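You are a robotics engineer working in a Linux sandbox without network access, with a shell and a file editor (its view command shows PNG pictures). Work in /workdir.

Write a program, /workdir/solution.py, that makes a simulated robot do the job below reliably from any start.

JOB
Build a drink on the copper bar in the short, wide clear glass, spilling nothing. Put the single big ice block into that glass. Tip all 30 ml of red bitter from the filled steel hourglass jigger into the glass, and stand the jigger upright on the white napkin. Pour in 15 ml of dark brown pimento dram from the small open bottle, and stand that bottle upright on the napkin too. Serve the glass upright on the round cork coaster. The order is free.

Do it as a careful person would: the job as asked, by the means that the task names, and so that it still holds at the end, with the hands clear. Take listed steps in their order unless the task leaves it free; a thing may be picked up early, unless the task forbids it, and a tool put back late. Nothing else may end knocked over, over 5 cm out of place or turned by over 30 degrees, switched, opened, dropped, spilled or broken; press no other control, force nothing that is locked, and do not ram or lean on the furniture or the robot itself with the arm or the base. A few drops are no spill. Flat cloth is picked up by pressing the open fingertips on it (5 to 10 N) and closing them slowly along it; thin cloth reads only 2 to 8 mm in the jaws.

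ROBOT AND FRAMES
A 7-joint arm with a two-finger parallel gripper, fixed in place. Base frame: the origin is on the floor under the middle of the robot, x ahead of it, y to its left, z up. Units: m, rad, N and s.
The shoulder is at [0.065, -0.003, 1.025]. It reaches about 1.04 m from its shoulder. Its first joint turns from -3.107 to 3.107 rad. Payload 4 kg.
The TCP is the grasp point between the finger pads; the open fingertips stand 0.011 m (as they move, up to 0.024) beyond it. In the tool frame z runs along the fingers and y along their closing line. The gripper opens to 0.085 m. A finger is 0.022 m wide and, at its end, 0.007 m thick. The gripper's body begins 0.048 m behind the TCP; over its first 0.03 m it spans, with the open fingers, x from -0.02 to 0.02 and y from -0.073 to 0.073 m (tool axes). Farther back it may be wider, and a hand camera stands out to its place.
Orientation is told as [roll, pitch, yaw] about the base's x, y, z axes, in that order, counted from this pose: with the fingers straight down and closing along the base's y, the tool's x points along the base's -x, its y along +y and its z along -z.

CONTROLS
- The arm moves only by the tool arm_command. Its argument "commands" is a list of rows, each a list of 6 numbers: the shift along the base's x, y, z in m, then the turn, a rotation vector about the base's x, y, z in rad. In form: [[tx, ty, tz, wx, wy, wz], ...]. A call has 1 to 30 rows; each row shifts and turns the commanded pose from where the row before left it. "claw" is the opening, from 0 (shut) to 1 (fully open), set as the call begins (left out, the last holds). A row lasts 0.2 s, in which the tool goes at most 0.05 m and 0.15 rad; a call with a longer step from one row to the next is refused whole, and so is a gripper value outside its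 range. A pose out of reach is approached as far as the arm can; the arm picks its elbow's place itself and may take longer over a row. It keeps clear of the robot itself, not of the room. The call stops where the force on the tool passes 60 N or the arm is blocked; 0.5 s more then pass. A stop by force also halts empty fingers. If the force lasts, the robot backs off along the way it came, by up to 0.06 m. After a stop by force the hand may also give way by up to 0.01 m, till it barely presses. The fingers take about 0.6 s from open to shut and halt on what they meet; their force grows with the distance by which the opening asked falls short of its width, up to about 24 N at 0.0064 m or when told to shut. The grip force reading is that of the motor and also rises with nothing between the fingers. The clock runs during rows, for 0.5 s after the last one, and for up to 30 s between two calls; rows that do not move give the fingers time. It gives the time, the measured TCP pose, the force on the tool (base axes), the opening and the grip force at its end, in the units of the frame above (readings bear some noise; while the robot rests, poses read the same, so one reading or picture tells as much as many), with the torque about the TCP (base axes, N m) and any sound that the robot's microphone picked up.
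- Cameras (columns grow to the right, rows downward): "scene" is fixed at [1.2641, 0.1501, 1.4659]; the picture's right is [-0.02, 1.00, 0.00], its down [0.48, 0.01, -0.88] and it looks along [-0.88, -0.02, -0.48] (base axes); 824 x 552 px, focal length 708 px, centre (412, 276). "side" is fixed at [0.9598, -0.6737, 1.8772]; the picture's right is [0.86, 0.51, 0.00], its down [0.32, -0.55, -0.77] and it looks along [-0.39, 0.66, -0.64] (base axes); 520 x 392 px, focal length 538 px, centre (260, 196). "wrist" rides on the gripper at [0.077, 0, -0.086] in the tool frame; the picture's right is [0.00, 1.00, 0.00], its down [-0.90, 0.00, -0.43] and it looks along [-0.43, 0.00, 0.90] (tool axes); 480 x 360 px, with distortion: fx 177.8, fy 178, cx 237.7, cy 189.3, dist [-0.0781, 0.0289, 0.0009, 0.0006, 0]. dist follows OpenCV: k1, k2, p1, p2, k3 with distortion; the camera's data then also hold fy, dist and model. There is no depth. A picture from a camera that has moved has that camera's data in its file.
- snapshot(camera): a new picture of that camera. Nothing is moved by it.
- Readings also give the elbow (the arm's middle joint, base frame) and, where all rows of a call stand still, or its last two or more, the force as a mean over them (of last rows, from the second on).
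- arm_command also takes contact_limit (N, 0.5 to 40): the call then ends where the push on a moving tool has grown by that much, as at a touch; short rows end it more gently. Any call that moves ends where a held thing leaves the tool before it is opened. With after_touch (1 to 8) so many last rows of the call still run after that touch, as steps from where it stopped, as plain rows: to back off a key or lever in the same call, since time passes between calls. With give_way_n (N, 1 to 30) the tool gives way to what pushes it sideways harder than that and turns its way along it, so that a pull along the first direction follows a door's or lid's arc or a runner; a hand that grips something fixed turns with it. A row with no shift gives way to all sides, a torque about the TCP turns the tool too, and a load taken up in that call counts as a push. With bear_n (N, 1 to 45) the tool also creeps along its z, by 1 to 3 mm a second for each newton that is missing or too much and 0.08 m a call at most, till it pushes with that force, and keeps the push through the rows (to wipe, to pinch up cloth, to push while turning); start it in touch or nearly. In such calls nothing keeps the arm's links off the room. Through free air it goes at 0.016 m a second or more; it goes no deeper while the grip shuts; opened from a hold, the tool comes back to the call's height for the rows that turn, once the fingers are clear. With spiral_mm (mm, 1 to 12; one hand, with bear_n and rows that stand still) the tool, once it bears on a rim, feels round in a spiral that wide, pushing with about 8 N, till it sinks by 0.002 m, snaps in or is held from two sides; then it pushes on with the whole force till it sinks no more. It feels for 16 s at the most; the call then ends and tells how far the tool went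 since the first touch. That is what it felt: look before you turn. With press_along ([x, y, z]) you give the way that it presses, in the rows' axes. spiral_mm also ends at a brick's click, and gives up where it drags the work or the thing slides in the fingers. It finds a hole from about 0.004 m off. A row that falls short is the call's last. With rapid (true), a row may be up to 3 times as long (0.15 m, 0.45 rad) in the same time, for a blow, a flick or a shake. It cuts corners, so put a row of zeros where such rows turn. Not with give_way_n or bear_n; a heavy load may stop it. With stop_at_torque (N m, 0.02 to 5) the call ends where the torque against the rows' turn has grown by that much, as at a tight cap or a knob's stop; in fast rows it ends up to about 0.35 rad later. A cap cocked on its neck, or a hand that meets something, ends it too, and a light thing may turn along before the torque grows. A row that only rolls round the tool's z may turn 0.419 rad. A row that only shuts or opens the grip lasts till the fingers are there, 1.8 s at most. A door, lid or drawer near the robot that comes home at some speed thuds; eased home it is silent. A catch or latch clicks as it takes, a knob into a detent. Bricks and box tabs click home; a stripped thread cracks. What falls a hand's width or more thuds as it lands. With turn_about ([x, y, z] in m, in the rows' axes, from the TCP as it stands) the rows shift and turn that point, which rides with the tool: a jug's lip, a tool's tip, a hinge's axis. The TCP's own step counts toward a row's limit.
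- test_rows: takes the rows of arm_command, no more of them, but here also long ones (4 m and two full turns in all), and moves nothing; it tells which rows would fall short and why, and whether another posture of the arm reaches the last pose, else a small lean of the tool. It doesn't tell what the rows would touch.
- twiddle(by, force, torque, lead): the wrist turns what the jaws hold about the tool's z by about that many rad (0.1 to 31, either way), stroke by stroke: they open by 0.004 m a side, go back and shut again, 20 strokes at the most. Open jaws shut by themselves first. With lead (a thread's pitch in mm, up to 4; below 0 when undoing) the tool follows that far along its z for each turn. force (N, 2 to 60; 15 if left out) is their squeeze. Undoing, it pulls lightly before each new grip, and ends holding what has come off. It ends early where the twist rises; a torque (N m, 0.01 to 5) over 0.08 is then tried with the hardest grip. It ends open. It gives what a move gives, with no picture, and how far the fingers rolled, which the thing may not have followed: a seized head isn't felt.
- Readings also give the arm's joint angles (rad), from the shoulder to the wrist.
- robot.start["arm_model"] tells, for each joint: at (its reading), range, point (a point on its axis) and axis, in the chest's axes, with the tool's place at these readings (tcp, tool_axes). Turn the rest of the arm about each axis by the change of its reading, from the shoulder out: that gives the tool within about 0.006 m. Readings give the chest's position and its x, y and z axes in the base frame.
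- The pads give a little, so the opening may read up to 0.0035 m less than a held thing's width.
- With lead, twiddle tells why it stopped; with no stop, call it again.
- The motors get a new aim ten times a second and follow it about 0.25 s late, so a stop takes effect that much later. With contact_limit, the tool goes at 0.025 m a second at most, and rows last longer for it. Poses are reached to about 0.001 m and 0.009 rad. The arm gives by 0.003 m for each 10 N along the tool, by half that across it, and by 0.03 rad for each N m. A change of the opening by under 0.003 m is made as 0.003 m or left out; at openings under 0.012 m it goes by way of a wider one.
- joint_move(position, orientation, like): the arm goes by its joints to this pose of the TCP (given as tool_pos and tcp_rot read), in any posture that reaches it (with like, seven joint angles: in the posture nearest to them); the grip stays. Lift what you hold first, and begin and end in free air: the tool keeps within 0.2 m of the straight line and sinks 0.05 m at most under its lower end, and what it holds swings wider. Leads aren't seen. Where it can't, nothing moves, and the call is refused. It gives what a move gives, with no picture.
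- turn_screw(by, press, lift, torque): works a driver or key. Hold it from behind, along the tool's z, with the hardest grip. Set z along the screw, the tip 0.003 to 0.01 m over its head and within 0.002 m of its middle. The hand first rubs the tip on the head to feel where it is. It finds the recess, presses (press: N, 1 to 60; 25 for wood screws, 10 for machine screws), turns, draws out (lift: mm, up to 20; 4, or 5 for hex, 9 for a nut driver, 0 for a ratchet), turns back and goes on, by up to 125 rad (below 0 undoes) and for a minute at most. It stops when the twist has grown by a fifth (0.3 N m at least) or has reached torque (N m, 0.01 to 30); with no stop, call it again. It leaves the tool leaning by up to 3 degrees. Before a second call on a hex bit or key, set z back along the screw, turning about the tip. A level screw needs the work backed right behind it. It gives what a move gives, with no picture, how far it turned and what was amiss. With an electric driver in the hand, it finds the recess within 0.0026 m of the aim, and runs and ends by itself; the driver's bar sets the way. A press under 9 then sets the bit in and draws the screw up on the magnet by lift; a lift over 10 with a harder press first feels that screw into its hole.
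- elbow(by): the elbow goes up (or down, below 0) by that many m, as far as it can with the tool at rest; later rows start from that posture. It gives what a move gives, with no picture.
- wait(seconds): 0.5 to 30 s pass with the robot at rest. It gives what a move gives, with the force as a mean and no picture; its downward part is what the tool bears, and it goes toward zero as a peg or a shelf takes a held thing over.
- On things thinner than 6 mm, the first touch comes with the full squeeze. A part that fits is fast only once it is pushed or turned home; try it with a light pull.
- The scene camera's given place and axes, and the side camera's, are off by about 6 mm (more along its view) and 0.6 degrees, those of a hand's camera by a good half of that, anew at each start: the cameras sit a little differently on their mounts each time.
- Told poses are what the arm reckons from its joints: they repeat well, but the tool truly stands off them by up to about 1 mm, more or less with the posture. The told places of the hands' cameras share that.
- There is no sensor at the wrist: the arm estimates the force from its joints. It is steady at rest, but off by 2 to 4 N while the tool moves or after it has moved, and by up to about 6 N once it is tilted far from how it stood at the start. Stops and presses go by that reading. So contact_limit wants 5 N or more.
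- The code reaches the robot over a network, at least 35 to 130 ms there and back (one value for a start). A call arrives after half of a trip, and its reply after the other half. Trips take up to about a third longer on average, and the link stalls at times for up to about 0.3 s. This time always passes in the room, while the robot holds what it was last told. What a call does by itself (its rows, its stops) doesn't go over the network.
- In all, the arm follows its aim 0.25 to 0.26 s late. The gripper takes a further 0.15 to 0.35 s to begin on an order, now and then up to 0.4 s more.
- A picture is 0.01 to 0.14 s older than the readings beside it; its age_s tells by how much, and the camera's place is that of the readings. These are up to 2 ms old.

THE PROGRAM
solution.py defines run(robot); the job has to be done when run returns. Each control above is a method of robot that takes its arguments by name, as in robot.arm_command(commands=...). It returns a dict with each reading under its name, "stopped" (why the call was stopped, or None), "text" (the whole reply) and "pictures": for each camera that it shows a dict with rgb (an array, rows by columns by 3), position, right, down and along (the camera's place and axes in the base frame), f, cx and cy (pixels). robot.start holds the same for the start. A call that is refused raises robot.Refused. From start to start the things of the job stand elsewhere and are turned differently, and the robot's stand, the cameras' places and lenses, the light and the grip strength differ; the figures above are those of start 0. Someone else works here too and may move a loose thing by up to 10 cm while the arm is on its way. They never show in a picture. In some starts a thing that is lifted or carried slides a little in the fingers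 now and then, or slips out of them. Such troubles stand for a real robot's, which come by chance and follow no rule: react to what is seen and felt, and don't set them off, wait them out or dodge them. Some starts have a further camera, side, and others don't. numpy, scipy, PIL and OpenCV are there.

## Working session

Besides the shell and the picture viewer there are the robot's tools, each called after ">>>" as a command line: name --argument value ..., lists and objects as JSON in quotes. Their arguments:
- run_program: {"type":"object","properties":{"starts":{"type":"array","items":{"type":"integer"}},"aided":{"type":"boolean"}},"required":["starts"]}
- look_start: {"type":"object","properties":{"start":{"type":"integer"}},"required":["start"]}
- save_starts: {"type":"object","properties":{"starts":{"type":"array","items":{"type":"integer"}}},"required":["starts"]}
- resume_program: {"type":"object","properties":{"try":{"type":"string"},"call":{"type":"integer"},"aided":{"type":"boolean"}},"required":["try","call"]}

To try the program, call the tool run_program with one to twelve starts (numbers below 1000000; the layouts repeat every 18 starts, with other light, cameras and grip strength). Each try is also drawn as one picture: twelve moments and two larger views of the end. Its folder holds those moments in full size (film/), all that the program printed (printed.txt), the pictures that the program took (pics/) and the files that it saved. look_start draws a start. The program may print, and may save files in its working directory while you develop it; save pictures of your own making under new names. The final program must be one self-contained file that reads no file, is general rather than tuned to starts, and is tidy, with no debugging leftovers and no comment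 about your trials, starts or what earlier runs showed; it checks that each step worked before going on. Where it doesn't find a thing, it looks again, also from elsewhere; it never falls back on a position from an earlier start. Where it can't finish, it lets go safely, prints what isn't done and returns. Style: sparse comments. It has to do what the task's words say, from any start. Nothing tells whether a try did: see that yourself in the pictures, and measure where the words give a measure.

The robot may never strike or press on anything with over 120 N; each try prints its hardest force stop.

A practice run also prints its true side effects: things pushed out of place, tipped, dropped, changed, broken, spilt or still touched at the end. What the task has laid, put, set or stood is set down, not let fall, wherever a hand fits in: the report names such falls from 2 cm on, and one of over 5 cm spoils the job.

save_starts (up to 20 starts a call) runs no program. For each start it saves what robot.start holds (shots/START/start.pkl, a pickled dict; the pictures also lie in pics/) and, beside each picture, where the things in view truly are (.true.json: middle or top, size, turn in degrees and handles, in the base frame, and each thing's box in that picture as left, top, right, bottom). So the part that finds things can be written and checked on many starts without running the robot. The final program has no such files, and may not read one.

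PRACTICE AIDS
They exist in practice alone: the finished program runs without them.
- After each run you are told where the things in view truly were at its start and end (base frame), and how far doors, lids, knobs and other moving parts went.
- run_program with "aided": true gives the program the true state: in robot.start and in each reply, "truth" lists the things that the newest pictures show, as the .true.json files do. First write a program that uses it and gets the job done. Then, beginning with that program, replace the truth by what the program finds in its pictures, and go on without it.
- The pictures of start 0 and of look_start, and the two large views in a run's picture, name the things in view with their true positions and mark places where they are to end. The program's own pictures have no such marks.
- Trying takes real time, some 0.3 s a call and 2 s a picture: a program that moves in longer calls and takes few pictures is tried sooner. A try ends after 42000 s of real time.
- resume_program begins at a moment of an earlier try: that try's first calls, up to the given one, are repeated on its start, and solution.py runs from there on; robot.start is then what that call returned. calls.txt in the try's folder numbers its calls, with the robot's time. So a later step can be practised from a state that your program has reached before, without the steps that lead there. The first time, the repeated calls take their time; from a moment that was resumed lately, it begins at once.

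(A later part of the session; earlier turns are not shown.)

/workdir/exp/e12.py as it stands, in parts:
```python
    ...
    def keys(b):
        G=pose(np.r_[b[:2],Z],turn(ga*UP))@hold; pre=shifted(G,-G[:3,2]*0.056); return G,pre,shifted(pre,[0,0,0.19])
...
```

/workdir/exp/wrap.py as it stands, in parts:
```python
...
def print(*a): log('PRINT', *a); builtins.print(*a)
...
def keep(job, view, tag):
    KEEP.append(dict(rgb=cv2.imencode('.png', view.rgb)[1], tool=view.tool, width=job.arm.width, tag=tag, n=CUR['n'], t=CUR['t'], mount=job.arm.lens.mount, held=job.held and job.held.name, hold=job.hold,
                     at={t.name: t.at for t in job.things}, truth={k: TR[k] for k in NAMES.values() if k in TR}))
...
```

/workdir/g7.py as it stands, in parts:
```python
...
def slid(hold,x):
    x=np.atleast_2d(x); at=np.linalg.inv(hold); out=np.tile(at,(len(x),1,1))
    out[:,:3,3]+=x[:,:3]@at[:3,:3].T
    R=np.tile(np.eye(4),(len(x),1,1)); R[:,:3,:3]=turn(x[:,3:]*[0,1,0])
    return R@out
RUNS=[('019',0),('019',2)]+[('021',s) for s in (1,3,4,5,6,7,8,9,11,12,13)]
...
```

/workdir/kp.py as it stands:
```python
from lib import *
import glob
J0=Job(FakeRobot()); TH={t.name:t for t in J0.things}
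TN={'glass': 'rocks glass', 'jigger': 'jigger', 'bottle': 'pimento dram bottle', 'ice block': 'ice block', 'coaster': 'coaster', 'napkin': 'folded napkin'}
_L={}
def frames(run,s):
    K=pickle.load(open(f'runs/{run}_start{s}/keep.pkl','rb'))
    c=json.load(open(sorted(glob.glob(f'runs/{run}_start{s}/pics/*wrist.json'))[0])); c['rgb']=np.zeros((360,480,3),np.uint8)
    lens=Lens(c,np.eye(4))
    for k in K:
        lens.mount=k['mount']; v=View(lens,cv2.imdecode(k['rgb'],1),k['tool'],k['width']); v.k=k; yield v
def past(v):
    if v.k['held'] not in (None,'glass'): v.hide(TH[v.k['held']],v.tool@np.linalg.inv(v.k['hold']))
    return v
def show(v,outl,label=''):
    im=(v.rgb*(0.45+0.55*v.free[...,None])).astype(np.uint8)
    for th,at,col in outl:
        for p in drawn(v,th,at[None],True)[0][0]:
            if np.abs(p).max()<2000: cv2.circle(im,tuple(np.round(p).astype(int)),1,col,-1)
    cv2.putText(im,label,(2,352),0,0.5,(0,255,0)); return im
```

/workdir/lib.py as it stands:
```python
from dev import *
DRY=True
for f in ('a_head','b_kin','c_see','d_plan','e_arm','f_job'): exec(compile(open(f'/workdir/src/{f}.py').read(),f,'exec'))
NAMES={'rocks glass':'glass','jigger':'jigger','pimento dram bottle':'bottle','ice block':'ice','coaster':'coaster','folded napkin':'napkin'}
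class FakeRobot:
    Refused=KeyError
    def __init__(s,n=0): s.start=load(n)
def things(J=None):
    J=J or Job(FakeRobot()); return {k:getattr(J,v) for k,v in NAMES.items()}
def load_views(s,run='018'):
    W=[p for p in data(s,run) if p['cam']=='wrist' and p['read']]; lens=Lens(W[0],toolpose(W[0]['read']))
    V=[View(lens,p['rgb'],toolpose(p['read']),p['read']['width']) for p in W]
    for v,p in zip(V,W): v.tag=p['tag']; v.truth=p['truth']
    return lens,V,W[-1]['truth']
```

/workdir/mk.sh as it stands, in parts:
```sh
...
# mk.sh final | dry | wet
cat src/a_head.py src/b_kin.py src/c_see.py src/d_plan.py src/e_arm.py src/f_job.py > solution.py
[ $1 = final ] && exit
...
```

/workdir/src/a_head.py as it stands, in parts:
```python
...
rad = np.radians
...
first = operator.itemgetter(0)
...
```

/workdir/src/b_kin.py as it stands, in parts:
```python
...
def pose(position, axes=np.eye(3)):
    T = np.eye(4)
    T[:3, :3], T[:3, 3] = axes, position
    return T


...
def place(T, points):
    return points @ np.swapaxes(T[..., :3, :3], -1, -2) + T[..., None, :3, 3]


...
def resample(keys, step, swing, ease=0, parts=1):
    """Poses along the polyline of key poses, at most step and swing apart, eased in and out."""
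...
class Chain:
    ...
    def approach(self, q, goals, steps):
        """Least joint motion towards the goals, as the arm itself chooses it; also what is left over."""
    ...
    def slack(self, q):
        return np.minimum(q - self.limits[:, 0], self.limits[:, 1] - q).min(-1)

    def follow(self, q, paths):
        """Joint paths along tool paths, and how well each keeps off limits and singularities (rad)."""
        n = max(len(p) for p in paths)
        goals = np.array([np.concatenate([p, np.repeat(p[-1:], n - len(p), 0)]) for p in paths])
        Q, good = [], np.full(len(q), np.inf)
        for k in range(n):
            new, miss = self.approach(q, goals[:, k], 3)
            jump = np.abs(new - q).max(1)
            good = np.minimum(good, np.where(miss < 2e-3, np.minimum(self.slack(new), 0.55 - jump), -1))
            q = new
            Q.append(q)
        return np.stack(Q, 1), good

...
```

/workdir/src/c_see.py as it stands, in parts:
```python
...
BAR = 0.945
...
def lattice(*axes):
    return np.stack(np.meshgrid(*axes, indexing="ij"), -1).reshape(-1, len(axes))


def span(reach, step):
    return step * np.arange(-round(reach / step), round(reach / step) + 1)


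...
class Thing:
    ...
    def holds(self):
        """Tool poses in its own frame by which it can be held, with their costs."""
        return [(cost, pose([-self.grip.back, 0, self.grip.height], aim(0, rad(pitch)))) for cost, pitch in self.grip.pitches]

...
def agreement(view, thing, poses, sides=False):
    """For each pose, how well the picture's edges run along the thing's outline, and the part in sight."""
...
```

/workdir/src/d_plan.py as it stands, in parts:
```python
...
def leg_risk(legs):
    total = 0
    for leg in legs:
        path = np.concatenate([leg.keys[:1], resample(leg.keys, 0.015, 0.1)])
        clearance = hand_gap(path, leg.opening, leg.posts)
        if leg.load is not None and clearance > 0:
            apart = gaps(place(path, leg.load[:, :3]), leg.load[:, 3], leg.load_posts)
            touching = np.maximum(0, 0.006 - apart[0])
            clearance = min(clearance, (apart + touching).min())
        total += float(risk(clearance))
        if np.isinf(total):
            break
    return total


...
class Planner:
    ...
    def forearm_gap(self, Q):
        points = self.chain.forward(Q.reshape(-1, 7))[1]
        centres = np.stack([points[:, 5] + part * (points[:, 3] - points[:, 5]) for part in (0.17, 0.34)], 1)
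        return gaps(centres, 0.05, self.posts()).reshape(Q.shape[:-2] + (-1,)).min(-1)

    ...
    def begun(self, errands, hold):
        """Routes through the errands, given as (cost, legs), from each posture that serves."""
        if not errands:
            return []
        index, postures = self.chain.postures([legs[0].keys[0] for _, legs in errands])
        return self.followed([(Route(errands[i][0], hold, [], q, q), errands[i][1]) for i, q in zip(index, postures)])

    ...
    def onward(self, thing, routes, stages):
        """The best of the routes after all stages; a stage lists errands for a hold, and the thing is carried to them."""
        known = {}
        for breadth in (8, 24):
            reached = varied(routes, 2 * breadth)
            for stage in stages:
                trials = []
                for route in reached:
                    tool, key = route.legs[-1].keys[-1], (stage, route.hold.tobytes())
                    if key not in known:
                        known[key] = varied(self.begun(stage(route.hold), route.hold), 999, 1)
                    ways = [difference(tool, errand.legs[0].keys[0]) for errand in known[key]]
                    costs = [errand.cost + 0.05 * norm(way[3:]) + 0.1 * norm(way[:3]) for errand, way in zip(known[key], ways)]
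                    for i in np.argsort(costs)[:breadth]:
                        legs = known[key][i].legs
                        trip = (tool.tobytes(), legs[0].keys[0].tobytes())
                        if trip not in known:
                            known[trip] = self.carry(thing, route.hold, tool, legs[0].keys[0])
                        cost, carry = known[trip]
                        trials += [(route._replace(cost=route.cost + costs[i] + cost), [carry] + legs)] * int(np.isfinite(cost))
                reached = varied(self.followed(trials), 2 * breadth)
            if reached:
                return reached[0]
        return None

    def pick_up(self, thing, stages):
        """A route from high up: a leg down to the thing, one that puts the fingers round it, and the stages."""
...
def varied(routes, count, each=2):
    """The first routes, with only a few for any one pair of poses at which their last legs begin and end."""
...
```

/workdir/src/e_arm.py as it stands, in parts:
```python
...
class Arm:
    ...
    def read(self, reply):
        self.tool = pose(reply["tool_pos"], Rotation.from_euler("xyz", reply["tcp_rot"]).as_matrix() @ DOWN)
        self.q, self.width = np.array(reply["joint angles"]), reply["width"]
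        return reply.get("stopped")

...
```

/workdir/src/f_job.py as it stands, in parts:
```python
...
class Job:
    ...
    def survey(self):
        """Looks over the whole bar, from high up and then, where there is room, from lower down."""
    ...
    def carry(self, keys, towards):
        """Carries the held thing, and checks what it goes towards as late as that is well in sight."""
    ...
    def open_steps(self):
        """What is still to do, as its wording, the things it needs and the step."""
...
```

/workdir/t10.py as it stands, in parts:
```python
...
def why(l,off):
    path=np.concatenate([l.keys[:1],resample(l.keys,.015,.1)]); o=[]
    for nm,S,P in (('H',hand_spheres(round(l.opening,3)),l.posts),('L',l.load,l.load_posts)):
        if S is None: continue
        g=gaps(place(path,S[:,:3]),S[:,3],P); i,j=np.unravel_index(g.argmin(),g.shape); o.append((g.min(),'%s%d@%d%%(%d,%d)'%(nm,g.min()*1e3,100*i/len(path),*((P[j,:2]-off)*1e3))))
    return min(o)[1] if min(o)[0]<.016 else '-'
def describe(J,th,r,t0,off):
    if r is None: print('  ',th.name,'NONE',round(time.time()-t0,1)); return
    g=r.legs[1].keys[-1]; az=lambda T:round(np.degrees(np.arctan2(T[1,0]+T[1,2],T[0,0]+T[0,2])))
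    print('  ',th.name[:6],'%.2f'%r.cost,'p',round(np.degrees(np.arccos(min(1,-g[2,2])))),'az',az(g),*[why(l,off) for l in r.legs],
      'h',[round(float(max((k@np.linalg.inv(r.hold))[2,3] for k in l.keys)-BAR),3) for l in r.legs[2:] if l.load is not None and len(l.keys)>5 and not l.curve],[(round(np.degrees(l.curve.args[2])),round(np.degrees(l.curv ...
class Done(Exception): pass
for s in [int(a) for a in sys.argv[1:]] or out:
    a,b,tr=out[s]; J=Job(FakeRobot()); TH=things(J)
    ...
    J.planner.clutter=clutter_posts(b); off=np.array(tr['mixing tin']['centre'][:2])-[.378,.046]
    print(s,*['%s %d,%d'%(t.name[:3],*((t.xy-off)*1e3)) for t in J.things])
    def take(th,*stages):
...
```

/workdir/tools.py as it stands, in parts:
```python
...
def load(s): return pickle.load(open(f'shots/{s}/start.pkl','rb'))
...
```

```bash
cd /workdir; cat > g8.py <<'E'
from g7 import *
name='bottle'; th=TH[name]
for turns in ([0],rad(span(21,3))):
  X=lattice([0],[0],np.arange(-0.06,0.005,0.002),turns)
  for run,s in RUNS:
    o=[]
    for v in frames(run,s):
        k=v.k; t=k['truth'].get(TN[name])
        if k['held']!=name or t['n']!=k['n']: continue
        P=v.tool@slid(k['hold'],X); sc,seen=agreement(v,th,P,True); i=sc.argmax(); a0=v.tool@np.linalg.inv(k['hold'])
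        d0=place(np.linalg.inv(a0),np.array([t['centre']]))[0]-[0,0,th.height/2]
        z=np.flatnonzero((np.abs(X[:,2])<1e-6)&(np.abs(X[:,3])<1e-6))[0]
        o.append('%.2f/%.2f %d,%d(%d)w%.1f'%(sc[i],sc[z],X[i,2]*1e3,np.degrees(X[i,3]),d0[2]*1e3,k['width']*1e3))
    print(s,' '.join(o[:7]))
E
python g8.py; python t10.py 2>&1 | grep -A2 "^3 \|^10 " | cut -c1-220
```

```text
0 0.63/0.52 -3,0(0)w80.4 0.57/0.48 -7,0(0)w80.4 0.40/0.15 -9,0(-1)w79.6
2 0.50/0.50 0,0(0)w78.8 0.46/0.45 -7,0(0)w78.8 0.38/0.34 -7,0(0)w78.8
1 0.54/0.43 -5,0(0)w80.2 0.51/0.43 -5,0(0)w80.2 0.46/0.37 -7,0(0)w80.2 0.45/0.38 -7,0(0)w80.2 0.43/0.34 -1,0(0)w80.2 0.39/0.29 -5,0(0)w80.2
3 0.15/0.01 -41,0(-43)w76.1 0.13/0.04 -43,0(-43)w76.1 0.19/-0.05 -39,0(-42)w76.1 0.20/-0.05 -39,0(-42)w76.1 0.36/0.07 -7,0(-5)w78.5 0.35/0.05 -9,0(-5)w78.5
4 0.58/0.44 -5,0(0)w80.4 0.53/0.52 -5,0(-1)w80.4 0.53/0.47 -7,0(-2)w80.4 0.54/0.47 -7,0(-2)w80.4 0.51/0.50 -7,0(-2)w80.4 0.42/0.41 -1,0(0)w80.4
5 0.57/0.50 -3,0(0)w79.9 0.55/0.51 -5,0(0)w79.9 0.51/0.42 -5,0(0)w79.9 0.52/0.42 -5,0(0)w79.9 0.51/0.42 -3,0(0)w79.9 0.46/0.46 0,0(0)w79.9
6 0.56/0.40 -3,0(-1)w80.3 0.55/0.38 -7,0(-1)w80.3 0.50/0.36 -7,0(-1)w80.3 0.50/0.37 -7,0(-1)w80.3 0.46/0.21 -7,0(-2)w79.7 0.38/0.15 -9,0(-1)w79.7
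7 0.62/0.62 0,0(0)w80.8 0.62/0.59 -3,0(0)w80.8 0.54/0.54 0,0(1)w80.8 0.55/0.55 0,0(0)w80.8 0.57/0.53 -1,0(1)w80.8 0.50/0.44 -3,0(1)w80.8
8 0.66/0.59 -5,0(0)w80.7 0.66/0.54 -5,0(0)w80.7 0.58/0.58 0,0(0)w80.7 0.57/0.57 0,0(0)w80.7 0.49/0.11 -9,0(-3)w80.0 0.38/0.10 -9,0(-3)w80.0
9 0.59/0.57 -5,0(0)w78.7 0.65/0.56 -1,0(0)w78.7 0.57/0.54 -1,0(0)w78.7 0.57/0.54 -9,0(0)w78.7 0.55/0.48 -5,0(0)w78.7 0.41/0.28 -7,0(0)w78.7
11 0.64/0.58 -3,0(0)w80.8 0.68/0.61 -3,0(0)w80.8 0.60/0.60 0,0(0)w80.8 0.60/0.60 0,0(1)w80.8 0.59/0.47 -3,0(0)w80.8 0.53/0.37 -5,0(0)w80.8
12 0.60/0.59 -5,0(1)w80.1 0.63/0.58 -3,0(0)w80.1 0.60/0.59 2,0(0)w80.1 0.60/0.59 2,0(0)w80.1 0.53/0.52 2,0(0)w80.1 0.48/0.48 0,0(0)w80.1
13 0.53/0.35 -1,0(0)w80.9 0.48/0.37 -1,0(0)w80.9 0.49/0.39 -3,0(0)w80.9 0.49/0.40 -3,0(0)w80.9 0.42/0.37 -1,0(0)w80.9
0 0.68/0.52 -1,-12(0)w80.4 0.68/0.48 0,-12(0)w80.4 0.47/0.15 -1,-18(-1)w79.6
2 0.56/0.50 0,-6(0)w78.8 0.54/0.45 -3,-9(0)w78.8 0.47/0.34 -3,-21(0)w78.8
1 0.74/0.43 0,-14(0)w80.2 0.73/0.43 0,-14(0)w80.2 0.65/0.37 -3,-14(0)w80.2 0.64/0.38 -3,-14(0)w80.2 0.55/0.34 0,-14(0)w80.2 0.49/0.29 -3,-14(0)w80.2
3 0.20/0.01 -39,9(-43)w76.1 0.18/0.04 -9,18(-43)w76.1 0.31/-0.05 -37,-9(-42)w76.1 0.34/-0.05 -37,-9(-42)w76.1 0.56/0.07 -1,-12(-5)w78.5 0.53/0.05 -1,-12(-5)w78.5
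4 0.65/0.44 -5,-6(0)w80.4 0.57/0.52 -5,-6(-1)w80.4 0.56/0.47 0,-14(-2)w80.4 0.56/0.47 0,-14(-2)w80.4 0.57/0.50 -5,-6(-2)w80.4 0.46/0.41 2,-14(0)w80.4
5 0.68/0.50 -1,-18(0)w79.9 0.67/0.51 0,-12(0)w79.9 0.63/0.42 -1,-9(0)w79.9 0.63/0.42 -1,-9(0)w79.9 0.66/0.42 -1,-9(0)w79.9 0.60/0.46 2,-21(0)w79.9
6 0.60/0.40 -1,-12(-1)w80.3 0.61/0.38 -5,-14(-1)w80.3 0.55/0.36 -3,-18(-1)w80.3 0.55/0.37 -3,-18(-1)w80.3 0.47/0.21 -1,-3(-2)w79.7 0.45/0.15 -7,-14(-1)w79.7
7 0.72/0.62 2,-14(0)w80.8 0.70/0.59 -1,-14(0)w80.8 0.68/0.54 -3,-12(1)w80.8 0.68/0.55 -3,-12(0)w80.8 0.65/0.53 0,-12(1)w80.8 0.64/0.44 -3,-12(1)w80.8
8 0.68/0.59 -5,-9(0)w80.7 0.71/0.54 -5,-12(0)w80.7 0.71/0.58 2,-18(0)w80.7 0.71/0.57 2,-18(0)w80.7 0.58/0.11 -9,-9(-3)w80.0 0.57/0.10 -3,-6(-3)w80.0
9 0.71/0.57 -1,-9(0)w78.7 0.69/0.56 -1,-9(0)w78.7 0.77/0.54 4,-14(0)w78.7 0.76/0.54 4,-14(0)w78.7 0.61/0.48 4,-14(0)w78.7 0.57/0.28 -5,-6(0)w78.7
11 0.80/0.58 -1,-9(0)w80.8 0.77/0.61 -1,-9(0)w80.8 0.75/0.60 4,-14(0)w80.8 0.75/0.60 4,-14(1)w80.8 0.67/0.47 0,-12(0)w80.8 0.61/0.37 -5,-6(0)w80.8
12 0.79/0.59 2,-14(1)w80.1 0.73/0.58 2,-14(0)w80.1 0.67/0.59 4,-14(0)w80.1 0.66/0.59 4,-14(0)w80.1 0.68/0.52 2,-6(0)w80.1 0.63/0.48 2,-14(0)w80.1
13 0.68/0.35 2,-18(0)w80.9 0.64/0.37 -3,-3(0)w80.9 0.68/0.39 4,-21(0)w80.9 0.67/0.40 4,-21(0)w80.9 0.52/0.37 -5,-12(0)w80.9
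```

```bash
cd /workdir; cat lib.py | head -40; python - <<'E'
import pickle
print(list(pickle.load(open('rims.pkl','rb'))))
E
for s in 3 10; do grep "PLAN\|survey" runs/021_start$s/log.txt | cut -c1-200 | head -6; done
```

```text
from dev import *
DRY=True
for f in ('a_head','b_kin','c_see','d_plan','e_arm','f_job'): exec(compile(open(f'/workdir/src/{f}.py').read(),f,'exec'))
NAMES={'rocks glass':'glass','jigger':'jigger','pimento dram bottle':'bottle','ice block':'ice','coaster':'coaster','folded napkin':'napkin'}
class FakeRobot:
    Refused=KeyError
    def __init__(s,n=0): s.start=load(n)
def things(J=None):
    J=J or Job(FakeRobot()); return {k:getattr(J,v) for k,v in NAMES.items()}
def load_views(s,run='018'):
    W=[p for p in data(s,run) if p['cam']=='wrist' and p['read']]; lens=Lens(W[0],toolpose(W[0]['read']))
    V=[View(lens,p['rgb'],toolpose(p['read']),p['read']['width']) for p in W]
    for v,p in zip(V,W): v.tag=p['tag']; v.truth=p['truth']
    return lens,V,W[-1]['truth']
[18, 20, 22, 23, 25, 27, 29, 30, 31, 32, 34, 35]
[112 140.2 214] survey coa [ 0.6 -0.6] nap [ 0.1 -0.2] gla [ 0.5 -0.3] bot [ 0.6 -2.3] jig [-1.   0.8] ice [ 0.5 -0.5] 24
[112 140.2 231] PLAN glass 1.10 [0.19, 0.04, 0.22, 0.03, 0.19] [ 0.364  0.328 -0.012  1.024  0.004  1.79   0.115] 17.5s
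[132 194.8 305] PLAN bottle 3.10 [0.25, 0.1, 0.09, 0.57, 0.04, 0.01, 0.25] [-1.991 -0.392 -1.275  2.153  0.531 -0.323 -0.858] 19.4s
[172 265.0 472] PLAN jigger 2.44 [0.27, 0.02, 0.17, 0.3, 0.1, 0.01, 0.27] [-0.263  0.6   -0.712  1.152 -0.57   1.775  1.779] 6.8s
[227 345.9 1463] PLAN jigger 2.49 [0.27, 0.02, 0.17, 0.3, 0.1, 0.04, 0.27] [-0.428  0.752 -1.176  1.145 -0.297  1.675  1.566] 6.7s
[287 432.2 2118] PLAN bottle 0.63 [0.25, 0.0, 0.0, 0.0, 0.25] [ 0.02   0.945  0.027  0.604 -1.361  1.446  1.519] 1.3s
[108 149.7 256] survey coa [0.3 0.3] nap [-0.4 -0.2] gla [-0.4  0.2] bot [0.3 1.3] jig [0.3 0.6] ice [-0.7  0.1] 26
[108 149.7 276] PLAN glass 1.16 [0.19, 0.02, 0.03, 0.01, 0.19] [ 0.319  0.324 -0.158  1.035  0.051  1.786 -1.411] 20.4s
[127 197.5 335] PLAN bottle 3.78 [0.22, 0.39, 0.39, 0.41, 0.07, 0.01, 0.22] [-1.37  -0.396 -1.014  2.156  0.614  0.005 -0.971] 4.0s
[211 286.0 443] PLAN bottle 3.69 [0.22, 0.33, 0.33, 0.41, 0.07, 0.01, 0.22] [-1.363 -0.394 -1.005  2.159  0.584  0.002 -0.936] 3.3s
[295 368.1 552] PLAN bottle 3.67 [0.22, 0.32, 0.32, 0.41, 0.07, 0.01, 0.22] [-1.364 -0.393 -1.004  2.159  0.582  0.002 -0.934] 3.2s
[379 451.9 663] PLAN bottle 3.73 [0.22, 0.31, 0.31, 0.41, 0.07, 0.01, 0.22] [-0.897 -0.521 -0.608  2.294  0.469  0.11  -0.793] 3.3s
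```

```bash
cd /workdir; cat > t14.py <<'E'
# offline planner on the surveys of a run
from lib import *
import re
src=open('t10.py').read(); exec(src[src.index('def why'):src.index('for s in [int')])
run=sys.argv[1]
for s in sys.argv[2:]:
    cl,at=pickle.load(open(f'runs/{run}_start{s}/survey.pkl','rb')); J=Job(FakeRobot()); J.planner.clutter=cl; off=np.zeros(2)
    K=pickle.load(open(f'runs/{run}_start{s}/keep.pkl','rb'))[0]['at']
    for t in J.things: t.at=K[t.name]
    print(s,*['%s %d,%d'%(t.name[:3],*(t.xy*1e3)) for t in J.things])
    def take(th,*stages):
        t0=time.time(); r=J.planner.pick_up(th,stages); describe(J,th,r,t0,off)
        if r: th.at=r.legs[-2].keys[-1]@np.linalg.inv(r.hold); print('      ',r.first.round(2))
        raise Done
    J.take=take
    for w,needs,step in J.open_steps():
        try: step()
        except Done: pass
E
timeout 500 python t14.py 021 3 10 2>&1 | cut -c1-220
```

```text
3 coa 556,15 nap 703,327 gla 471,161 bot 554,-264 jig 397,278 ice 567,119
   glass 1.10 p 0 az 28 - - L15@86%(567,119) - - h [0.042] [] end -60 2.7
       [ 0.36  0.33 -0.01  1.02  0.    1.79  0.12]
   bottle 3.13 p 77 az -37 H13@88%(554,-264) - - H5@34%(567,119) - - H13@0%(744,329) h [0.141, 0.069] [(-130, 42)] end 30 4.0
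       [-1.99 -0.39 -1.28  2.15  0.53 -0.32 -0.85]
   jigger 2.50 p 56 az 136 H13@75%(397,278) - - H11@12%(556,15) - - H13@0%(643,261) h [0.066, 0.067] [(92, 0)] end 30 7.3
       [-0.31  0.82 -1.18  1.01 -0.24  1.8   1.57]
   ice bl 1.02 p 0 az 120 - - - L6@61%(556,15) - - h [0.042] [] end 122 2.4
       [ 0.24  0.58  0.05  0.61 -0.03  1.96  1.88]
10 coa 558,9 nap 672,354 gla 460,178 bot 549,-134 jig 467,301 ice 592,138
   glass 1.16 p 0 az -55 - - - - - h [0.142] [] end -60 2.5
       [ 0.32  0.32 -0.16  1.03  0.05  1.79 -1.41]
   bottle 4.10 p 70 az -30 H15@87%(549,-134) H9@85%(427,47) H9@0%(427,47) H3@34%(592,138) L10@0%(592,138) - H15@0%(730,358) h [0.139, 0.069] [(-131, 42)] end 60 3.5
       [-1.37 -0.4  -1.01  2.16  0.61  0.   -0.97]
   jigger 1.62 p 56 az -7 H13@75%(467,301) - - H11@12%(558,9) - - H13@0%(631,307) h [0.042, 0.05] [(-74, 0)] end 0 5.5
       [ 0.51  0.21 -0.85  1.69  1.16  1.38 -1.75]
   ice bl 0.91 p 0 az 34 - - - L6@61%(558,9) - - h [0.042] [] end 31 2.8
       [ 0.22  0.3  -0.05  1.1   0.02  1.35  0.33]
```

```bash
cd /workdir; cat > t15.py <<'E'
from lib import *
src=open('t10.py').read(); exec(src[src.index('def why'):src.index('for s in [int')])
run,s=sys.argv[1:3]
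cl,at=pickle.load(open(f'runs/{run}_start{s}/survey.pkl','rb')); J=Job(FakeRobot()); J.planner.clutter=cl; off=np.zeros(2)
K=pickle.load(open(f'runs/{run}_start{s}/keep.pkl','rb'))[0]['at']
for t in J.things: t.at=K[t.name]
J.glass.at=pose(np.r_[J.coaster.xy,BAR+.006])
print((cl[np.argsort(cl[:,1])]*1e3-[0,0,0,945]).astype(int).tolist())
az=lambda T:round(np.degrees(np.arctan2(T[1,0]+T[1,2],T[0,0]+T[0,2])))
P=J.planner; old=P.onward
def onward(thing,routes,stages):
    for r in routes[:14]: print('pick %.2f'%r.cost,az(r.legs[1].keys[-1]),round(np.degrees(np.arccos(-r.hold[2,2]))),r.first.round(1))
    for _,hold in thing.holds():
        E=stages[0](hold); print('errands',[(round(c,2),round(np.degrees(l[0].curve.args[2]+l[0].curve.args[3])),round(np.degrees(l[0].curve.args[3]))) for c,l in E])
        for r in varied(P.begun(E,hold),999,1)[:8]: l=r.legs[0]; print('  tip %.2f'%r.cost,round(np.degrees(l.curve.args[2]+l.curve.args[3])),round(np.degrees(l.curve.args[3])),r.first.round(1))
    raise Done
P.onward=onward
try: J.open_steps()[0][2]()
except Done: pass
E
timeout 500 python t15.py 021 10 2>&1 | cut -c1-900
```

```text
[[450, -649, 50, 142], [430, -552, 32, 142], [650, -549, 40, 191], [650, -547, 44, 283], [540, -449, 44, 320], [540, -447, 40, 172], [540, -447, 34, 124], [365, -425, 30, 160], [365, -387, 30, 166], [365, -374, 14, 136], [407, -357, 28, 130], [392, -300, 22, 142], [700, -207, 87, 70], [427, 45, 42, 70], [427, 47, 42, 130], [897, 447, 42, 82], [899, 447, 44, 356], [897, 449, 44, 295], [375, 455, 30, 179], [485, 477, 30, 179], [485, 480, 40, 136], [377, 552, 38, 142], [452, 582, 30, 185], [902, 602, 44, 265], [412, 645, 16, 100], [542, 647, 18, 82]]
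pick 0.32 15 77 [-0.7  0.   0.2  2.1 -1.6  1.1  2.1]
pick 0.34 15 77 [-0.   0.   0.9  2.1 -1.6  1.1  2.1]
pick 0.35 15 77 [ 1.  -0.7  1.3  2.1 -0.8  0.2  1.6]
pick 0.35 23 77 [-0.4  0.1  0.6  2.  -1.5  1.4  2.1]
pick 0.35 23 77 [-0.9  0.1 -0.   2.  -1.5  1.3  2.1]
pick 0.36 15 77 [-0.3  0.1  0.7  2.3 -1.9  1.5  2.6]
pick 0.37 15 77 [-0.8 -0.1  0.3  2.2 -1.5  1.2  2.1]
pick 0.37 23 77 [-1.3  0.1 -0.4  2.  -1.5  1.2  2.1]
pick 0.38 23 77 [-0.6  0.2  0.5  2.1 -1.8  1.6  2.6]
pick 0.39 15 77 [-1.   0.1 -0.1  2.2 -1.9  1.4  2.6]
pick 0.39 23 77 [-1.1  0.2 -0.2  2.1 -1.8  1.4  2.6]
pick 0.40 15 77 [ 0.7 -0.8  1.   2.3 -0.7  0.3  1.4]
pick 0.40 23 77 [-0.2 -0.1  0.9  2.2 -1.4  1.4  2.1]
pick 0.40 23 77 [ 0.7 -0.7  1.2  2.2 -0.9  0.6  1.7]
errands [(0.67, -119, -42), (0.31, -111, -42), (0.24, -104, -42), (0.89, -96, -42), (0.26, 16, -42), (0.07, 24, -42), (0.02, 31, -42), (0.02, 39, -42), (0.12, 46, -42), (0.79, 54, -42), (0.55, 61, -42), (0.64, 69, -42), (0.55, 91, -42), (0.62, 99, -42), (0.73, 106, -42), (0.3, 114, -42), (0.02, 121, -42), (0.03, -119, 42), (0.06, -111, 42), (0.12, -104, 42), (0.41, -96, 42), (0.67, -89, 42), (0.67, -81, 42), (0.67, -74, 42), (0.67, -66, 42), (0.56, -59, 42), (0.55, -51, 42), (0.61, -44, 42), (0.38, 69, 42), (0.11, 76, 42), (0.05, 84, 42), (0.27, 106, 42), (0.01, 114, 42), (0.01, 121, 42)]
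  tip 0.56 61 -42 [-1.3  0.9 -1.2  1.5 -0.2  1.   1.8]
  tip 0.56 -59 42 [ 0.4  0.6 -0.6  1.5 -1.9 -1.6  0.6]
  tip 0.65 69 -42 [-0.9  0.7 -0.3  1.3 -0.8  1.4  2.3]
  tip 0.65 -51 42 [ 0.4  0.5 -0.6  1.6 -1.9 -1.5  0.6]
  tip 0.67 91 -42 [-0.6  1.  -0.2  0.6  2.3 -1.9 -0.9]
  tip 0.67 -66 42 [ 1.3  0.9  1.2  1.3  0.2  1.2 -1.8]
  tip 0.68 -74 42 [ 1.2  1.   1.2  1.1  0.1  1.3 -1.8]
  tip 0.68 -81 42 [ 0.8  0.9  0.5  0.9 -2.5 -1.6  1. ]
errands [(0.64, -119, -42), (0.31, -111, -42), (0.24, -104, -42), (0.89, -96, -42), (0.55, 16, -42), (0.17, 24, -42), (0.04, 31, -42), (0.03, 39, -42), (0.12, 46, -42), (0.79, 54, -42), (0.55, 61, -42), (0.64, 69, -42), (0.8, 76, -42), (0.86, 84, -42), (0.55, 91, -42), (0.62, 99, -42), (0.73, 106, -42), (0.3, 114, -42), (0.02, 121, -42), (0.03, -119, 42), (0.06, -111, 42), (0.12, -104, 42), (0.41, -96, 42), (0.66, -89, 42), (0.66, -81, 42), (0.66, -74, 42), (0.64, -66, 42), (0.56, -59, 42), (0.55, -51, 42), (0.38, 69, 42), (0.11, 76, 42), (0.03, 84, 42), (0.24, 91, 42), (0.28, 99, 42), (0.03, 106, 42), (0.01, 114, 42), (0.01, 121, 42)]
  tip 0.25 46 -42 [-1.5  0.6 -1.2  1.8 -0.3  0.7  1.7]
  tip 0.57 91 -42 [-0.7  1.  -0.4  0.7  2.6 -1.7 -1. ]
  tip 0.59 -59 42 [ 0.4  0.6 -0.6  1.5 -2.  -1.5  0.7]
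  tip 0.65 -66 42 [ 0.4  0.7 -0.6  1.3 -2.  -1.6  0.7]
  tip 0.65 69 -42 [-0.4  0.6  0.6  1.3  2.  -1.6 -0.7]
  tip 0.66 -89 42 [ 0.8  1.   0.7  0.7  0.3  1.7 -2.1]
  tip 0.66 -74 42 [ 1.2  0.9  1.2  1.2  0.   1.3 -1.8]
  tip 0.66 -81 42 [ 1.   1.   1.2  1.  -0.   1.5 -1.8]
```

```bash
cd /workdir; ls runs/021_start10 runs/021_start10/film | head -30; python - <<'E'
import json,glob
f=sorted(glob.glob('/workdir/shots/10/**/*scene*.true.json',recursive=True)); print(f)
if f:
    d=json.load(open(f[0])); d=d if isinstance(d,list) else d.get('things',d)
    for t in d: print(t.get('name'),t.get('centre'),t.get('size'))
E
```

```text
runs/021_start10:
calls.txt
film
film.png
keep.pkl
log.txt
pics
printed.txt
solution.py
survey.pkl

runs/021_start10/film:
00_0s.png
01_26s.png
02_48s.png
03_81s.png
04_114s.png
05_150s.png
06_206s.png
07_256s.png
08_317s.png
09_413s.png
10_512s.png
11_632s.png
['/workdir/shots/10/pics/000_scene.true.json']
ice block [0.593, 0.138, 0.976] [0.046, 0.046, 0.062]
rocks glass None [0.052, 0.052]
jigger [0.467, 0.301, 1.006] [0.041, 0.04, 0.123]
rocks glass [0.461, 0.178, 0.986] [0.077, 0.075, 0.083]
folded napkin [0.673, 0.355, 0.948] [0.2, 0.2, 0.006]
pimento dram bottle [0.549, -0.136, 1.04] [0.082, 0.082, 0.19]
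coaster [0.558, 0.009, 0.948] [0.1, 0.1, 0.006]
mixing tin [0.428, 0.046, 1.009] [0.082, 0.08, 0.128]
tall jigger [0.392, -0.302, 1.013] [0.043, 0.042, 0.136]
torch gas knob [0.365, -0.374, 1.076] None
torch igniter [0.365, -0.388, 1.104] None
```

```bash
cd /workdir; python - <<'E'
import re
p='src/d_plan.py'; s=open(p).read()
s=s.replace('''        known = {}
        for breadth in (8, 24):
            reached = varied(routes, 2 * breadth)''','''        known, best = {}, []
        for breadth in (8, 24):
            reached = varied(routes, 2 * breadth)''')
s=s.replace('''            if reached:
                return reached[0]
        return None
''','''            best = sorted(best + reached[:1], key=first)
            if best and best[0].cost < 2.6:
                break
        return best[0] if best else None
''')
open(p,'w').write(s)
E
timeout 550 python t14.py 021 3 10 2>&1 | cut -c1-220; for s in 1 4 5 6 7 8 9 11 12 13; do grep "PLAN bottle" runs/021_start$s/log.txt | head -1 | cut -c1-160; done
```

```text
3 coa 556,15 nap 703,327 gla 471,161 bot 554,-264 jig 397,278 ice 567,119
   glass 1.10 p 0 az 28 - - L15@86%(567,119) - - h [0.042] [] end -60 2.7
       [ 0.36  0.33 -0.01  1.02  0.    1.79  0.12]
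   bottle 3.13 p 77 az -37 H13@88%(554,-264) - - H5@34%(567,119) - - H13@0%(744,329) h [0.141, 0.069] [(-130, 42)] end 30 9.2
       [-1.99 -0.39 -1.28  2.15  0.53 -0.32 -0.85]
   jigger 2.50 p 56 az 136 H13@75%(397,278) - - H11@12%(556,15) - - H13@0%(643,261) h [0.066, 0.067] [(92, 0)] end 30 7.5
       [-0.31  0.82 -1.18  1.01 -0.24  1.8   1.57]
   ice bl 1.02 p 0 az 120 - - - L6@61%(556,15) - - h [0.042] [] end 122 2.5
       [ 0.24  0.58  0.05  0.61 -0.03  1.96  1.88]
10 coa 558,9 nap 672,354 gla 460,178 bot 549,-134 jig 467,301 ice 592,138
   glass 1.16 p 0 az -55 - - - - - h [0.142] [] end -60 2.6
       [ 0.32  0.32 -0.16  1.03  0.05  1.79 -1.41]
   bottle 4.10 p 70 az -30 H15@87%(549,-134) H9@85%(427,47) H9@0%(427,47) H3@34%(592,138) L10@0%(592,138) - H15@0%(730,358) h [0.139, 0.069] [(-131, 42)] end 60 4.6
       [-1.37 -0.4  -1.01  2.16  0.61  0.   -0.97]
   jigger 1.62 p 56 az -7 H13@75%(467,301) - - H11@12%(558,9) - - H13@0%(631,307) h [0.042, 0.05] [(-74, 0)] end 0 5.5
       [ 0.51  0.21 -0.85  1.69  1.16  1.38 -1.75]
   ice bl 0.91 p 0 az 34 - - - L6@61%(558,9) - - h [0.042] [] end 31 2.8
       [ 0.22  0.3  -0.05  1.1   0.02  1.35  0.33]
[134 192.0 312] PLAN bottle 1.85 [0.25, 0.01, 0.02, 0.02, 0.04, 0.01, 0.25] [ 0.161 -0.045  1.13   2.155 -1.667  0.923  2.11 ] 7.1s
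[135 198.7 325] PLAN bottle 1.56 [0.22, 0.06, 0.05, 0.02, 0.01, 0.01, 0.22] [-1.005  0.003 -0.087  2.044 -1.57   0.729  1.901] 5.1s
[132 194.3 319] PLAN bottle 1.65 [0.25, 0.01, 0.01, 0.06, 0.07, 0.02, 0.25] [-0.22   0.068  0.805  2.08  -1.63   1.129  2.083] 5.6s
[207 306.5 477] PLAN bottle 1.76 [0.22, 0.02, 0.02, 0.13, 0.09, 0.01, 0.22] [-1.792  0.138 -0.947  1.96  -1.278  1.085  1.928] 3.3s
[134 190.8 310] PLAN bottle 1.75 [0.25, 0.01, 0.01, 0.07, 0.06, 0.0, 0.25] [-1.051  0.048  0.081  2.084 -1.47   1.307  2.098] 8.3s
[131 196.6 337] PLAN bottle 2.20 [0.22, 0.07, 0.07, 0.06, 0.06, 0.01, 0.22] [-0.934  0.048  0.03   1.997 -1.392  1.121  1.943] 4.4s
[132 190.1 309] PLAN bottle 2.00 [0.25, 0.08, 0.14, 0.01, 0.03, 0.0, 0.25] [-0.059  0.136  1.01   2.044 -1.878  0.861  2.094] 6.3s
[131 191.9 300] PLAN bottle 1.90 [0.25, 0.09, 0.09, 0.18, 0.04, 0.0, 0.25] [-1.931  0.381 -1.09   1.885 -1.135  1.164  1.987] 18.0s
[127 204.4 344] PLAN bottle 1.76 [0.25, 0.01, 0.01, 0.08, 0.03, 0.04, 0.25] [-0.223  0.069  0.804  2.08  -1.629  1.132  2.083] 6.7s
[157 217.3 371] PLAN bottle 2.72 [0.22, 0.08, 0.1, 0.68, 0.1, 0.01, 0.22] [ 0.193  0.395  0.35   1.557  1.117  1.404 -1.891] 5.3s
```

```bash
cd /workdir; cat > t16.py <<'E'
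from lib import *
src=open('t10.py').read(); exec(src[src.index('def why'):src.index('for s in [int')])
run,s=sys.argv[1:3]
cl,at=pickle.load(open(f'runs/{run}_start{s}/survey.pkl','rb')); J=Job(FakeRobot()); J.planner.clutter=cl; off=np.zeros(2)
K=pickle.load(open(f'runs/{run}_start{s}/keep.pkl','rb'))[0]['at']
for t in J.things: t.at=K[t.name]
J.glass.at=pose(np.r_[J.coaster.xy,BAR+.006])
az=lambda T:round(np.degrees(np.arctan2(T[1,0]+T[1,2],T[0,0]+T[0,2])))
P=J.planner
def onward(thing,routes,stages):
    for _,hold in thing.holds():
        R=[r for r in routes if np.allclose(r.hold,hold)][:4]
        for e in varied(P.begun(stages[0](hold),hold),999,1)[:5]:
            l=e.legs[0]; print('tip %.2f'%e.cost,round(np.degrees(l.curve.args[2]+l.curve.args[3])),round(np.degrees(l.curve.args[3])),e.first.round(1))
            for r in R:
                c,leg=P.carry(thing,hold,r.legs[-1].keys[-1],l.keys[0])
                path=resample(leg.keys+l.keys,.04,.15); Q,fr=P.chain.follow(r.last[None],[path]); sl=P.chain.slack(Q[0]); i=sl.argmin()
                print('    az',az(r.legs[1].keys[-1]),'carry %.2f'%c,why(leg,off),'free %.2f'%fr[0],'fore %.3f'%P.forearm_gap(Q)[0],'%d/%d'%(i,len(path)),Q[0,i].round(1),'jump %.2f'%np.abs(np.diff(Q[0],axis=0)).max())
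    raise Done
P.onward=onward
print(P.chain.limits.round(2).tolist())
try: J.open_steps()[0][2]()
except Done: pass
E
timeout 500 python t16.py 021 10 2>&1 | cut -c1-200
```

```text
[[-3.05, 3.05], [-2.2, 2.2], [-3.05, 3.05], [0.03, 2.53], [-3.05, 3.05], [-2.04, 2.04], [-3.05, 3.05]]
tip 0.56 61 -42 [-1.3  0.9 -1.2  1.5 -0.2  1.   1.8]
    az 15 carry inf L-21@95%(700,-207) free -1.00 fore 0.105 0/25 [-0.7  0.4  0.2  2.3 -1.9  1.3  2.7] jump 0.38
    az 15 carry inf L-21@95%(700,-207) free 0.17 fore 0.105 0/25 [-0.2  0.5  0.9  2.4 -1.9  1.6  2.6] jump 0.27
    az 15 carry inf L-21@95%(700,-207) free -1.00 fore 0.088 0/25 [ 1.4 -1.3  1.5  2.4 -0.6 -0.4  1.8] jump 0.27
    az 23 carry inf L-21@94%(700,-207) free -1.00 fore 0.101 0/24 [-0.5  0.5  0.6  2.2 -1.8  1.5  2.6] jump 0.35
tip 0.56 -59 42 [ 0.4  0.6 -0.6  1.5 -1.9 -1.6  0.6]
    az 15 carry inf L-17@97%(592,138) free -3.40 fore 0.113 23/32 [ 0.4  0.1  0.2  2.  -6.5  0.2  4.5] jump 0.52
    az 15 carry inf L-17@97%(592,138) free -1.32 fore 0.064 23/32 [ 1.5  0.4  1.7  2.  -4.4 -0.7  2.3] jump 0.29
    az 15 carry inf L-17@97%(592,138) free -0.22 fore 0.094 13/32 [ 3.2 -0.9  1.6  1.5 -1.5 -2.3  0.6] jump 0.39
    az 23 carry inf L-17@97%(592,138) free -1.55 fore 0.043 23/32 [ 1.4  0.8  1.9  2.  -4.6 -1.1  2.4] jump 0.45
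tip 0.65 69 -42 [-0.9  0.7 -0.3  1.3 -0.8  1.4  2.3]
    az 15 carry inf L-24@95%(700,-207) free 0.19 fore 0.065 0/25 [-0.7  0.4  0.2  2.3 -1.9  1.3  2.7] jump 0.18
    az 15 carry inf L-24@95%(700,-207) free 0.03 fore 0.068 17/25 [ 0.5  0.3  1.1  1.9 -1.1  0.7  3. ] jump 0.23
    az 15 carry inf L-24@95%(700,-207) free 0.17 fore 0.058 0/25 [ 1.4 -1.3  1.4  2.4 -0.6 -0.4  1.8] jump 0.29
    az 23 carry inf L-24@95%(700,-207) free 0.16 fore 0.067 18/25 [ 0.1  0.3  0.7  1.9 -1.   0.8  2.9] jump 0.20
tip 0.65 -51 42 [ 0.4  0.5 -0.6  1.6 -1.9 -1.5  0.6]
    az 15 carry inf L-13@97%(592,138) free -3.79 fore 0.122 23/32 [ 0.3  0.1  0.1  2.  -6.8  0.3  5. ] jump 0.58
    az 15 carry inf L-13@97%(592,138) free -1.26 fore 0.086 23/32 [ 1.5  0.3  1.6  2.1 -4.3 -0.6  2.4] jump 0.33
    az 15 carry inf L-13@97%(592,138) free -0.14 fore 0.100 31/32 [ 3.2 -0.8  1.8  1.7 -1.5 -2.   0.5] jump 0.37
    az 23 carry inf L-13@97%(592,138) free -1.52 fore 0.074 23/32 [ 1.4  0.7  1.9  2.1 -4.6 -1.1  2.6] jump 0.49
tip 0.67 91 -42 [-0.6  1.  -0.2  0.6  2.3 -1.9 -0.9]
    az 15 carry inf L-28@96%(700,-207) free -0.24 fore 0.031 19/28 [-0.3  0.3  0.1  1.8 -0.9  0.7  3.3] jump 0.24
    az 15 carry inf L-28@96%(700,-207) free -0.44 fore 0.039 19/28 [ 0.3  0.4  1.   1.8 -1.2  0.9  3.5] jump 0.24
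    az 15 carry inf L-28@96%(700,-207) free 0.17 fore 0.014 0/28 [ 1.4 -1.3  1.5  2.4 -0.6 -0.4  1.8] jump 0.30
    az 23 carry inf L-28@96%(700,-207) free -0.37 fore 0.036 18/27 [ 0.1  0.3  0.6  1.8 -1.1  0.8  3.4] jump 0.24
tip 0.25 46 -42 [-1.5  0.6 -1.2  1.8 -0.3  0.7  1.7]
    az 15 carry 0.21 - free -1.00 fore 0.149 0/23 [-1.1  0.3 -0.3  2.3 -1.8  0.9  2.6] jump 0.50
    az 15 carry 0.21 - free -1.00 fore 0.148 0/23 [-0.7  0.3  0.1  2.3 -1.8  1.   2.6] jump 0.50
    az 15 carry 0.21 - free -1.00 fore 0.143 0/23 [-0.2  0.4  0.8  2.3 -1.8  1.3  2.5] jump 0.42
    az 15 carry 0.21 - free -1.00 fore 0.129 0/23 [ 1.4 -1.1  1.4  2.3 -1.  -0.3  2.1] jump 0.48
tip 0.57 91 -42 [-0.7  1.  -0.4  0.7  2.6 -1.7 -1. ]
    az 15 carry inf L-28@96%(700,-207) free 0.01 fore 0.041 19/28 [-0.8  0.3 -0.6  1.9 -0.6  0.3  3. ] jump 0.21
    az 15 carry inf L-28@96%(700,-207) free -0.24 fore 0.047 19/28 [-0.4  0.2 -0.1  1.9 -0.9  0.4  3.3] jump 0.21
    az 15 carry inf L-28@96%(700,-207) free -0.46 fore 0.057 19/28 [ 0.3  0.3  0.8  1.9 -1.2  0.6  3.5] jump 0.21
    az 15 carry inf L-28@96%(700,-207) free -1.00 fore 0.033 0/28 [ 1.4 -1.1  1.4  2.3 -1.  -0.3  2.1] jump 0.49
tip 0.59 -59 42 [ 0.4  0.6 -0.6  1.5 -2.  -1.5  0.7]
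    az 15 carry inf L-17@97%(592,138) free -4.07 fore 0.119 23/32 [ 0.   0.1 -0.1  2.  -7.1  0.3  5.3] jump 0.65
    az 15 carry inf L-17@97%(592,138) free -1.60 fore 0.080 23/32 [ 1.3  0.6  1.8  2.1 -4.7 -1.1  2.6] jump 0.63
    az 15 carry inf L-17@97%(592,138) free -1.20 fore 0.115 23/32 [ 1.   0.1  1.   2.1 -4.3 -0.4  2.4] jump 0.37
    az 15 carry inf L-17@97%(592,138) free -0.11 fore 0.093 31/32 [ 3.2 -0.9  1.7  1.5 -1.5 -2.   0.6] jump 0.41
tip 0.65 -66 42 [ 0.4  0.7 -0.6  1.3 -2.  -1.6  0.7]
    az 15 carry inf L-17@97%(592,138) free -3.41 fore 0.110 23/32 [ 0.1  0.1 -0.1  2.  -6.5  0.2  4.5] jump 0.58
    az 15 carry inf L-17@97%(592,138) free -1.61 fore 0.067 23/32 [ 1.3  0.7  1.8  2.  -4.7 -1.   2.4] jump 0.85
    az 15 carry inf L-17@97%(592,138) free -1.09 fore 0.106 23/32 [ 1.2  0.2  1.1  2.  -4.1 -0.3  2.1] jump 0.30
    az 15 carry inf L-17@97%(592,138) free -0.17 fore 0.080 13/32 [ 3.2 -1.   1.7  1.2 -1.3 -2.2  0.8] jump 0.41
tip 0.65 69 -42 [-0.4  0.6  0.6  1.3  2.  -1.6 -0.7]
    az 15 carry inf L-24@95%(700,-207) free -1.00 fore 0.084 0/26 [-1.1  0.3 -0.3  2.3 -1.8  0.9  2.6] jump 0.36
    az 15 carry inf L-24@95%(700,-207) free -1.00 fore 0.087 0/26 [-0.7  0.3  0.1  2.3 -1.8  1.   2.6] jump 0.34
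    az 15 carry inf L-24@95%(700,-207) free 0.23 fore 0.091 0/26 [-0.2  0.4  0.8  2.3 -1.8  1.3  2.5] jump 0.22
    az 15 carry inf L-24@95%(700,-207) free -1.00 fore 0.080 0/26 [ 1.4 -1.1  1.4  2.3 -1.  -0.3  2.1] jump 0.42
```

```bash
cd /workdir; grep REFUSED runs/021_start10/log.txt | sed -n '5,9p' | cut -c1-330; python - <<'E'
p='src/d_plan.py'; s=open(p).read()
s=s.replace("touching = np.maximum(0, 0.006 - apart[0])","touching = 0 if leg.curve else np.maximum(0, 0.006 - apart[0])")
open(p,'w').write(s)
p='src/b_kin.py'; s=open(p).read()
s=s.replace("self.approach(q, goals[:, k], 3)","self.approach(q, goals[:, k], 4)")
open(p,'w').write(s)
E
timeout 550 python t14.py 021 3 10 13 2>&1 | cut -c1-220
```

```text
[215 292.3 449] REFUSED joint_move it found no way there; nothing moved [-1.36 -0.39 -1.    2.16  0.58  0.   -0.94] [-0.45 -0.04 -0.45  1.02 -0.04  1.54  0.04]
[218 294.7 451] REFUSED joint_move it found no way there; nothing moved [-1.36 -0.39 -1.    2.16  0.58  0.   -0.94] [-0.57 -0.04 -0.27  1.03 -0.04  1.54  0.03]
[296 368.1 555] REFUSED joint_move it found no way there; nothing moved [-1.36 -0.39 -1.    2.16  0.58  0.   -0.93] [-0.4   0.22 -0.52  1.21  0.04  1.33  0.16]
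[299 374.1 558] REFUSED joint_move it found no way there; nothing moved [-1.36 -0.39 -1.    2.16  0.58  0.   -0.93] [-0.46 -0.04 -0.46  1.02 -0.04  1.55  0.03]
[302 376.6 561] REFUSED joint_move it found no way there; nothing moved [-1.36 -0.39 -1.    2.16  0.58  0.   -0.93] [-0.58 -0.04 -0.28  1.02 -0.03  1.55  0.03]
3 coa 556,15 nap 703,327 gla 471,161 bot 554,-264 jig 397,278 ice 567,119
   glass 1.10 p 0 az 28 - - L15@86%(567,119) - - h [0.042] [] end -60 2.7
       [ 0.36  0.33 -0.01  1.02  0.    1.79  0.12]
   bottle 2.52 p 70 az -30 H15@87%(554,-264) - - - - - H15@0%(742,370) h [0.061, 0.099] [(74, -42)] end 30 16.6
       [-1.09 -0.08 -0.58  2.1   0.04 -0.12 -0.09]
   jigger 2.32 p 56 az 136 H13@75%(397,278) - - H11@12%(556,15) - - H13@0%(706,264) h [0.141, 0.05] [(77, 0)] end 60 7.8
       [-0.31  0.82 -1.18  1.01 -0.24  1.8   1.57]
   ice bl 1.02 p 0 az 120 - - - L6@61%(556,15) - - h [0.042] [] end 122 2.6
       [ 0.24  0.58  0.05  0.61 -0.03  1.96  1.88]
10 coa 558,9 nap 672,354 gla 460,178 bot 549,-134 jig 467,301 ice 592,138
   glass 1.16 p 0 az -55 - - - - - h [0.142] [] end -60 2.7
       [ 0.32  0.32 -0.16  1.03  0.05  1.79 -1.41]
   bottle 2.22 p 70 az 15 H15@87%(549,-134) - - - - - H15@0%(730,358) h [0.061, 0.136] [(73, -42)] end 60 4.7
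       [-0.74  0.01  0.12  2.04 -1.43  1.03  1.93]
   jigger 1.62 p 56 az -7 H13@75%(467,301) - - H11@12%(558,9) - - H13@0%(631,307) h [0.042, 0.05] [(-74, 0)] end 0 5.5
       [ 0.51  0.21 -0.85  1.69  1.16  1.38 -1.75]
   ice bl 0.91 p 0 az 34 - - - L6@61%(558,9) - - h [0.042] [] end 31 3.0
       [ 0.22  0.3  -0.05  1.1   0.02  1.35  0.33]
13 coa 528,29 nap 648,459 gla 410,267 bot 472,-331 jig 306,325 ice 526,125
   glass 0.92 p 0 az -76 - - - - - h [0.042] [] end -90 2.4
       [ 0.61  0.33 -0.06  1.03  0.02  1.79 -1.99]
   bottle 2.72 p 70 az -97 H15@87%(472,-331) - - H3@34%(526,125) - - H15@0%(701,482) h [0.074, 0.069] [(-113, 42)] end 30 15.5
       [ 0.19  0.4   0.35  1.56  1.12  1.4  -1.89]
   jigger 2.13 p 56 az 128 H13@75%(306,325) - - H11@12%(528,29) - - H13@0%(624,401) h [0.042, 0.062] [(71, 0)] end 60 8.1
       [-0.23  0.38 -0.68  1.46 -0.71  1.63  1.84]
   ice bl 0.85 p 0 az -72 - - - L6@61%(528,29) - - h [0.042] [] end -86 3.0
       [ 0.21  0.45 -0.1   0.82  0.05  1.87 -1.54]
```

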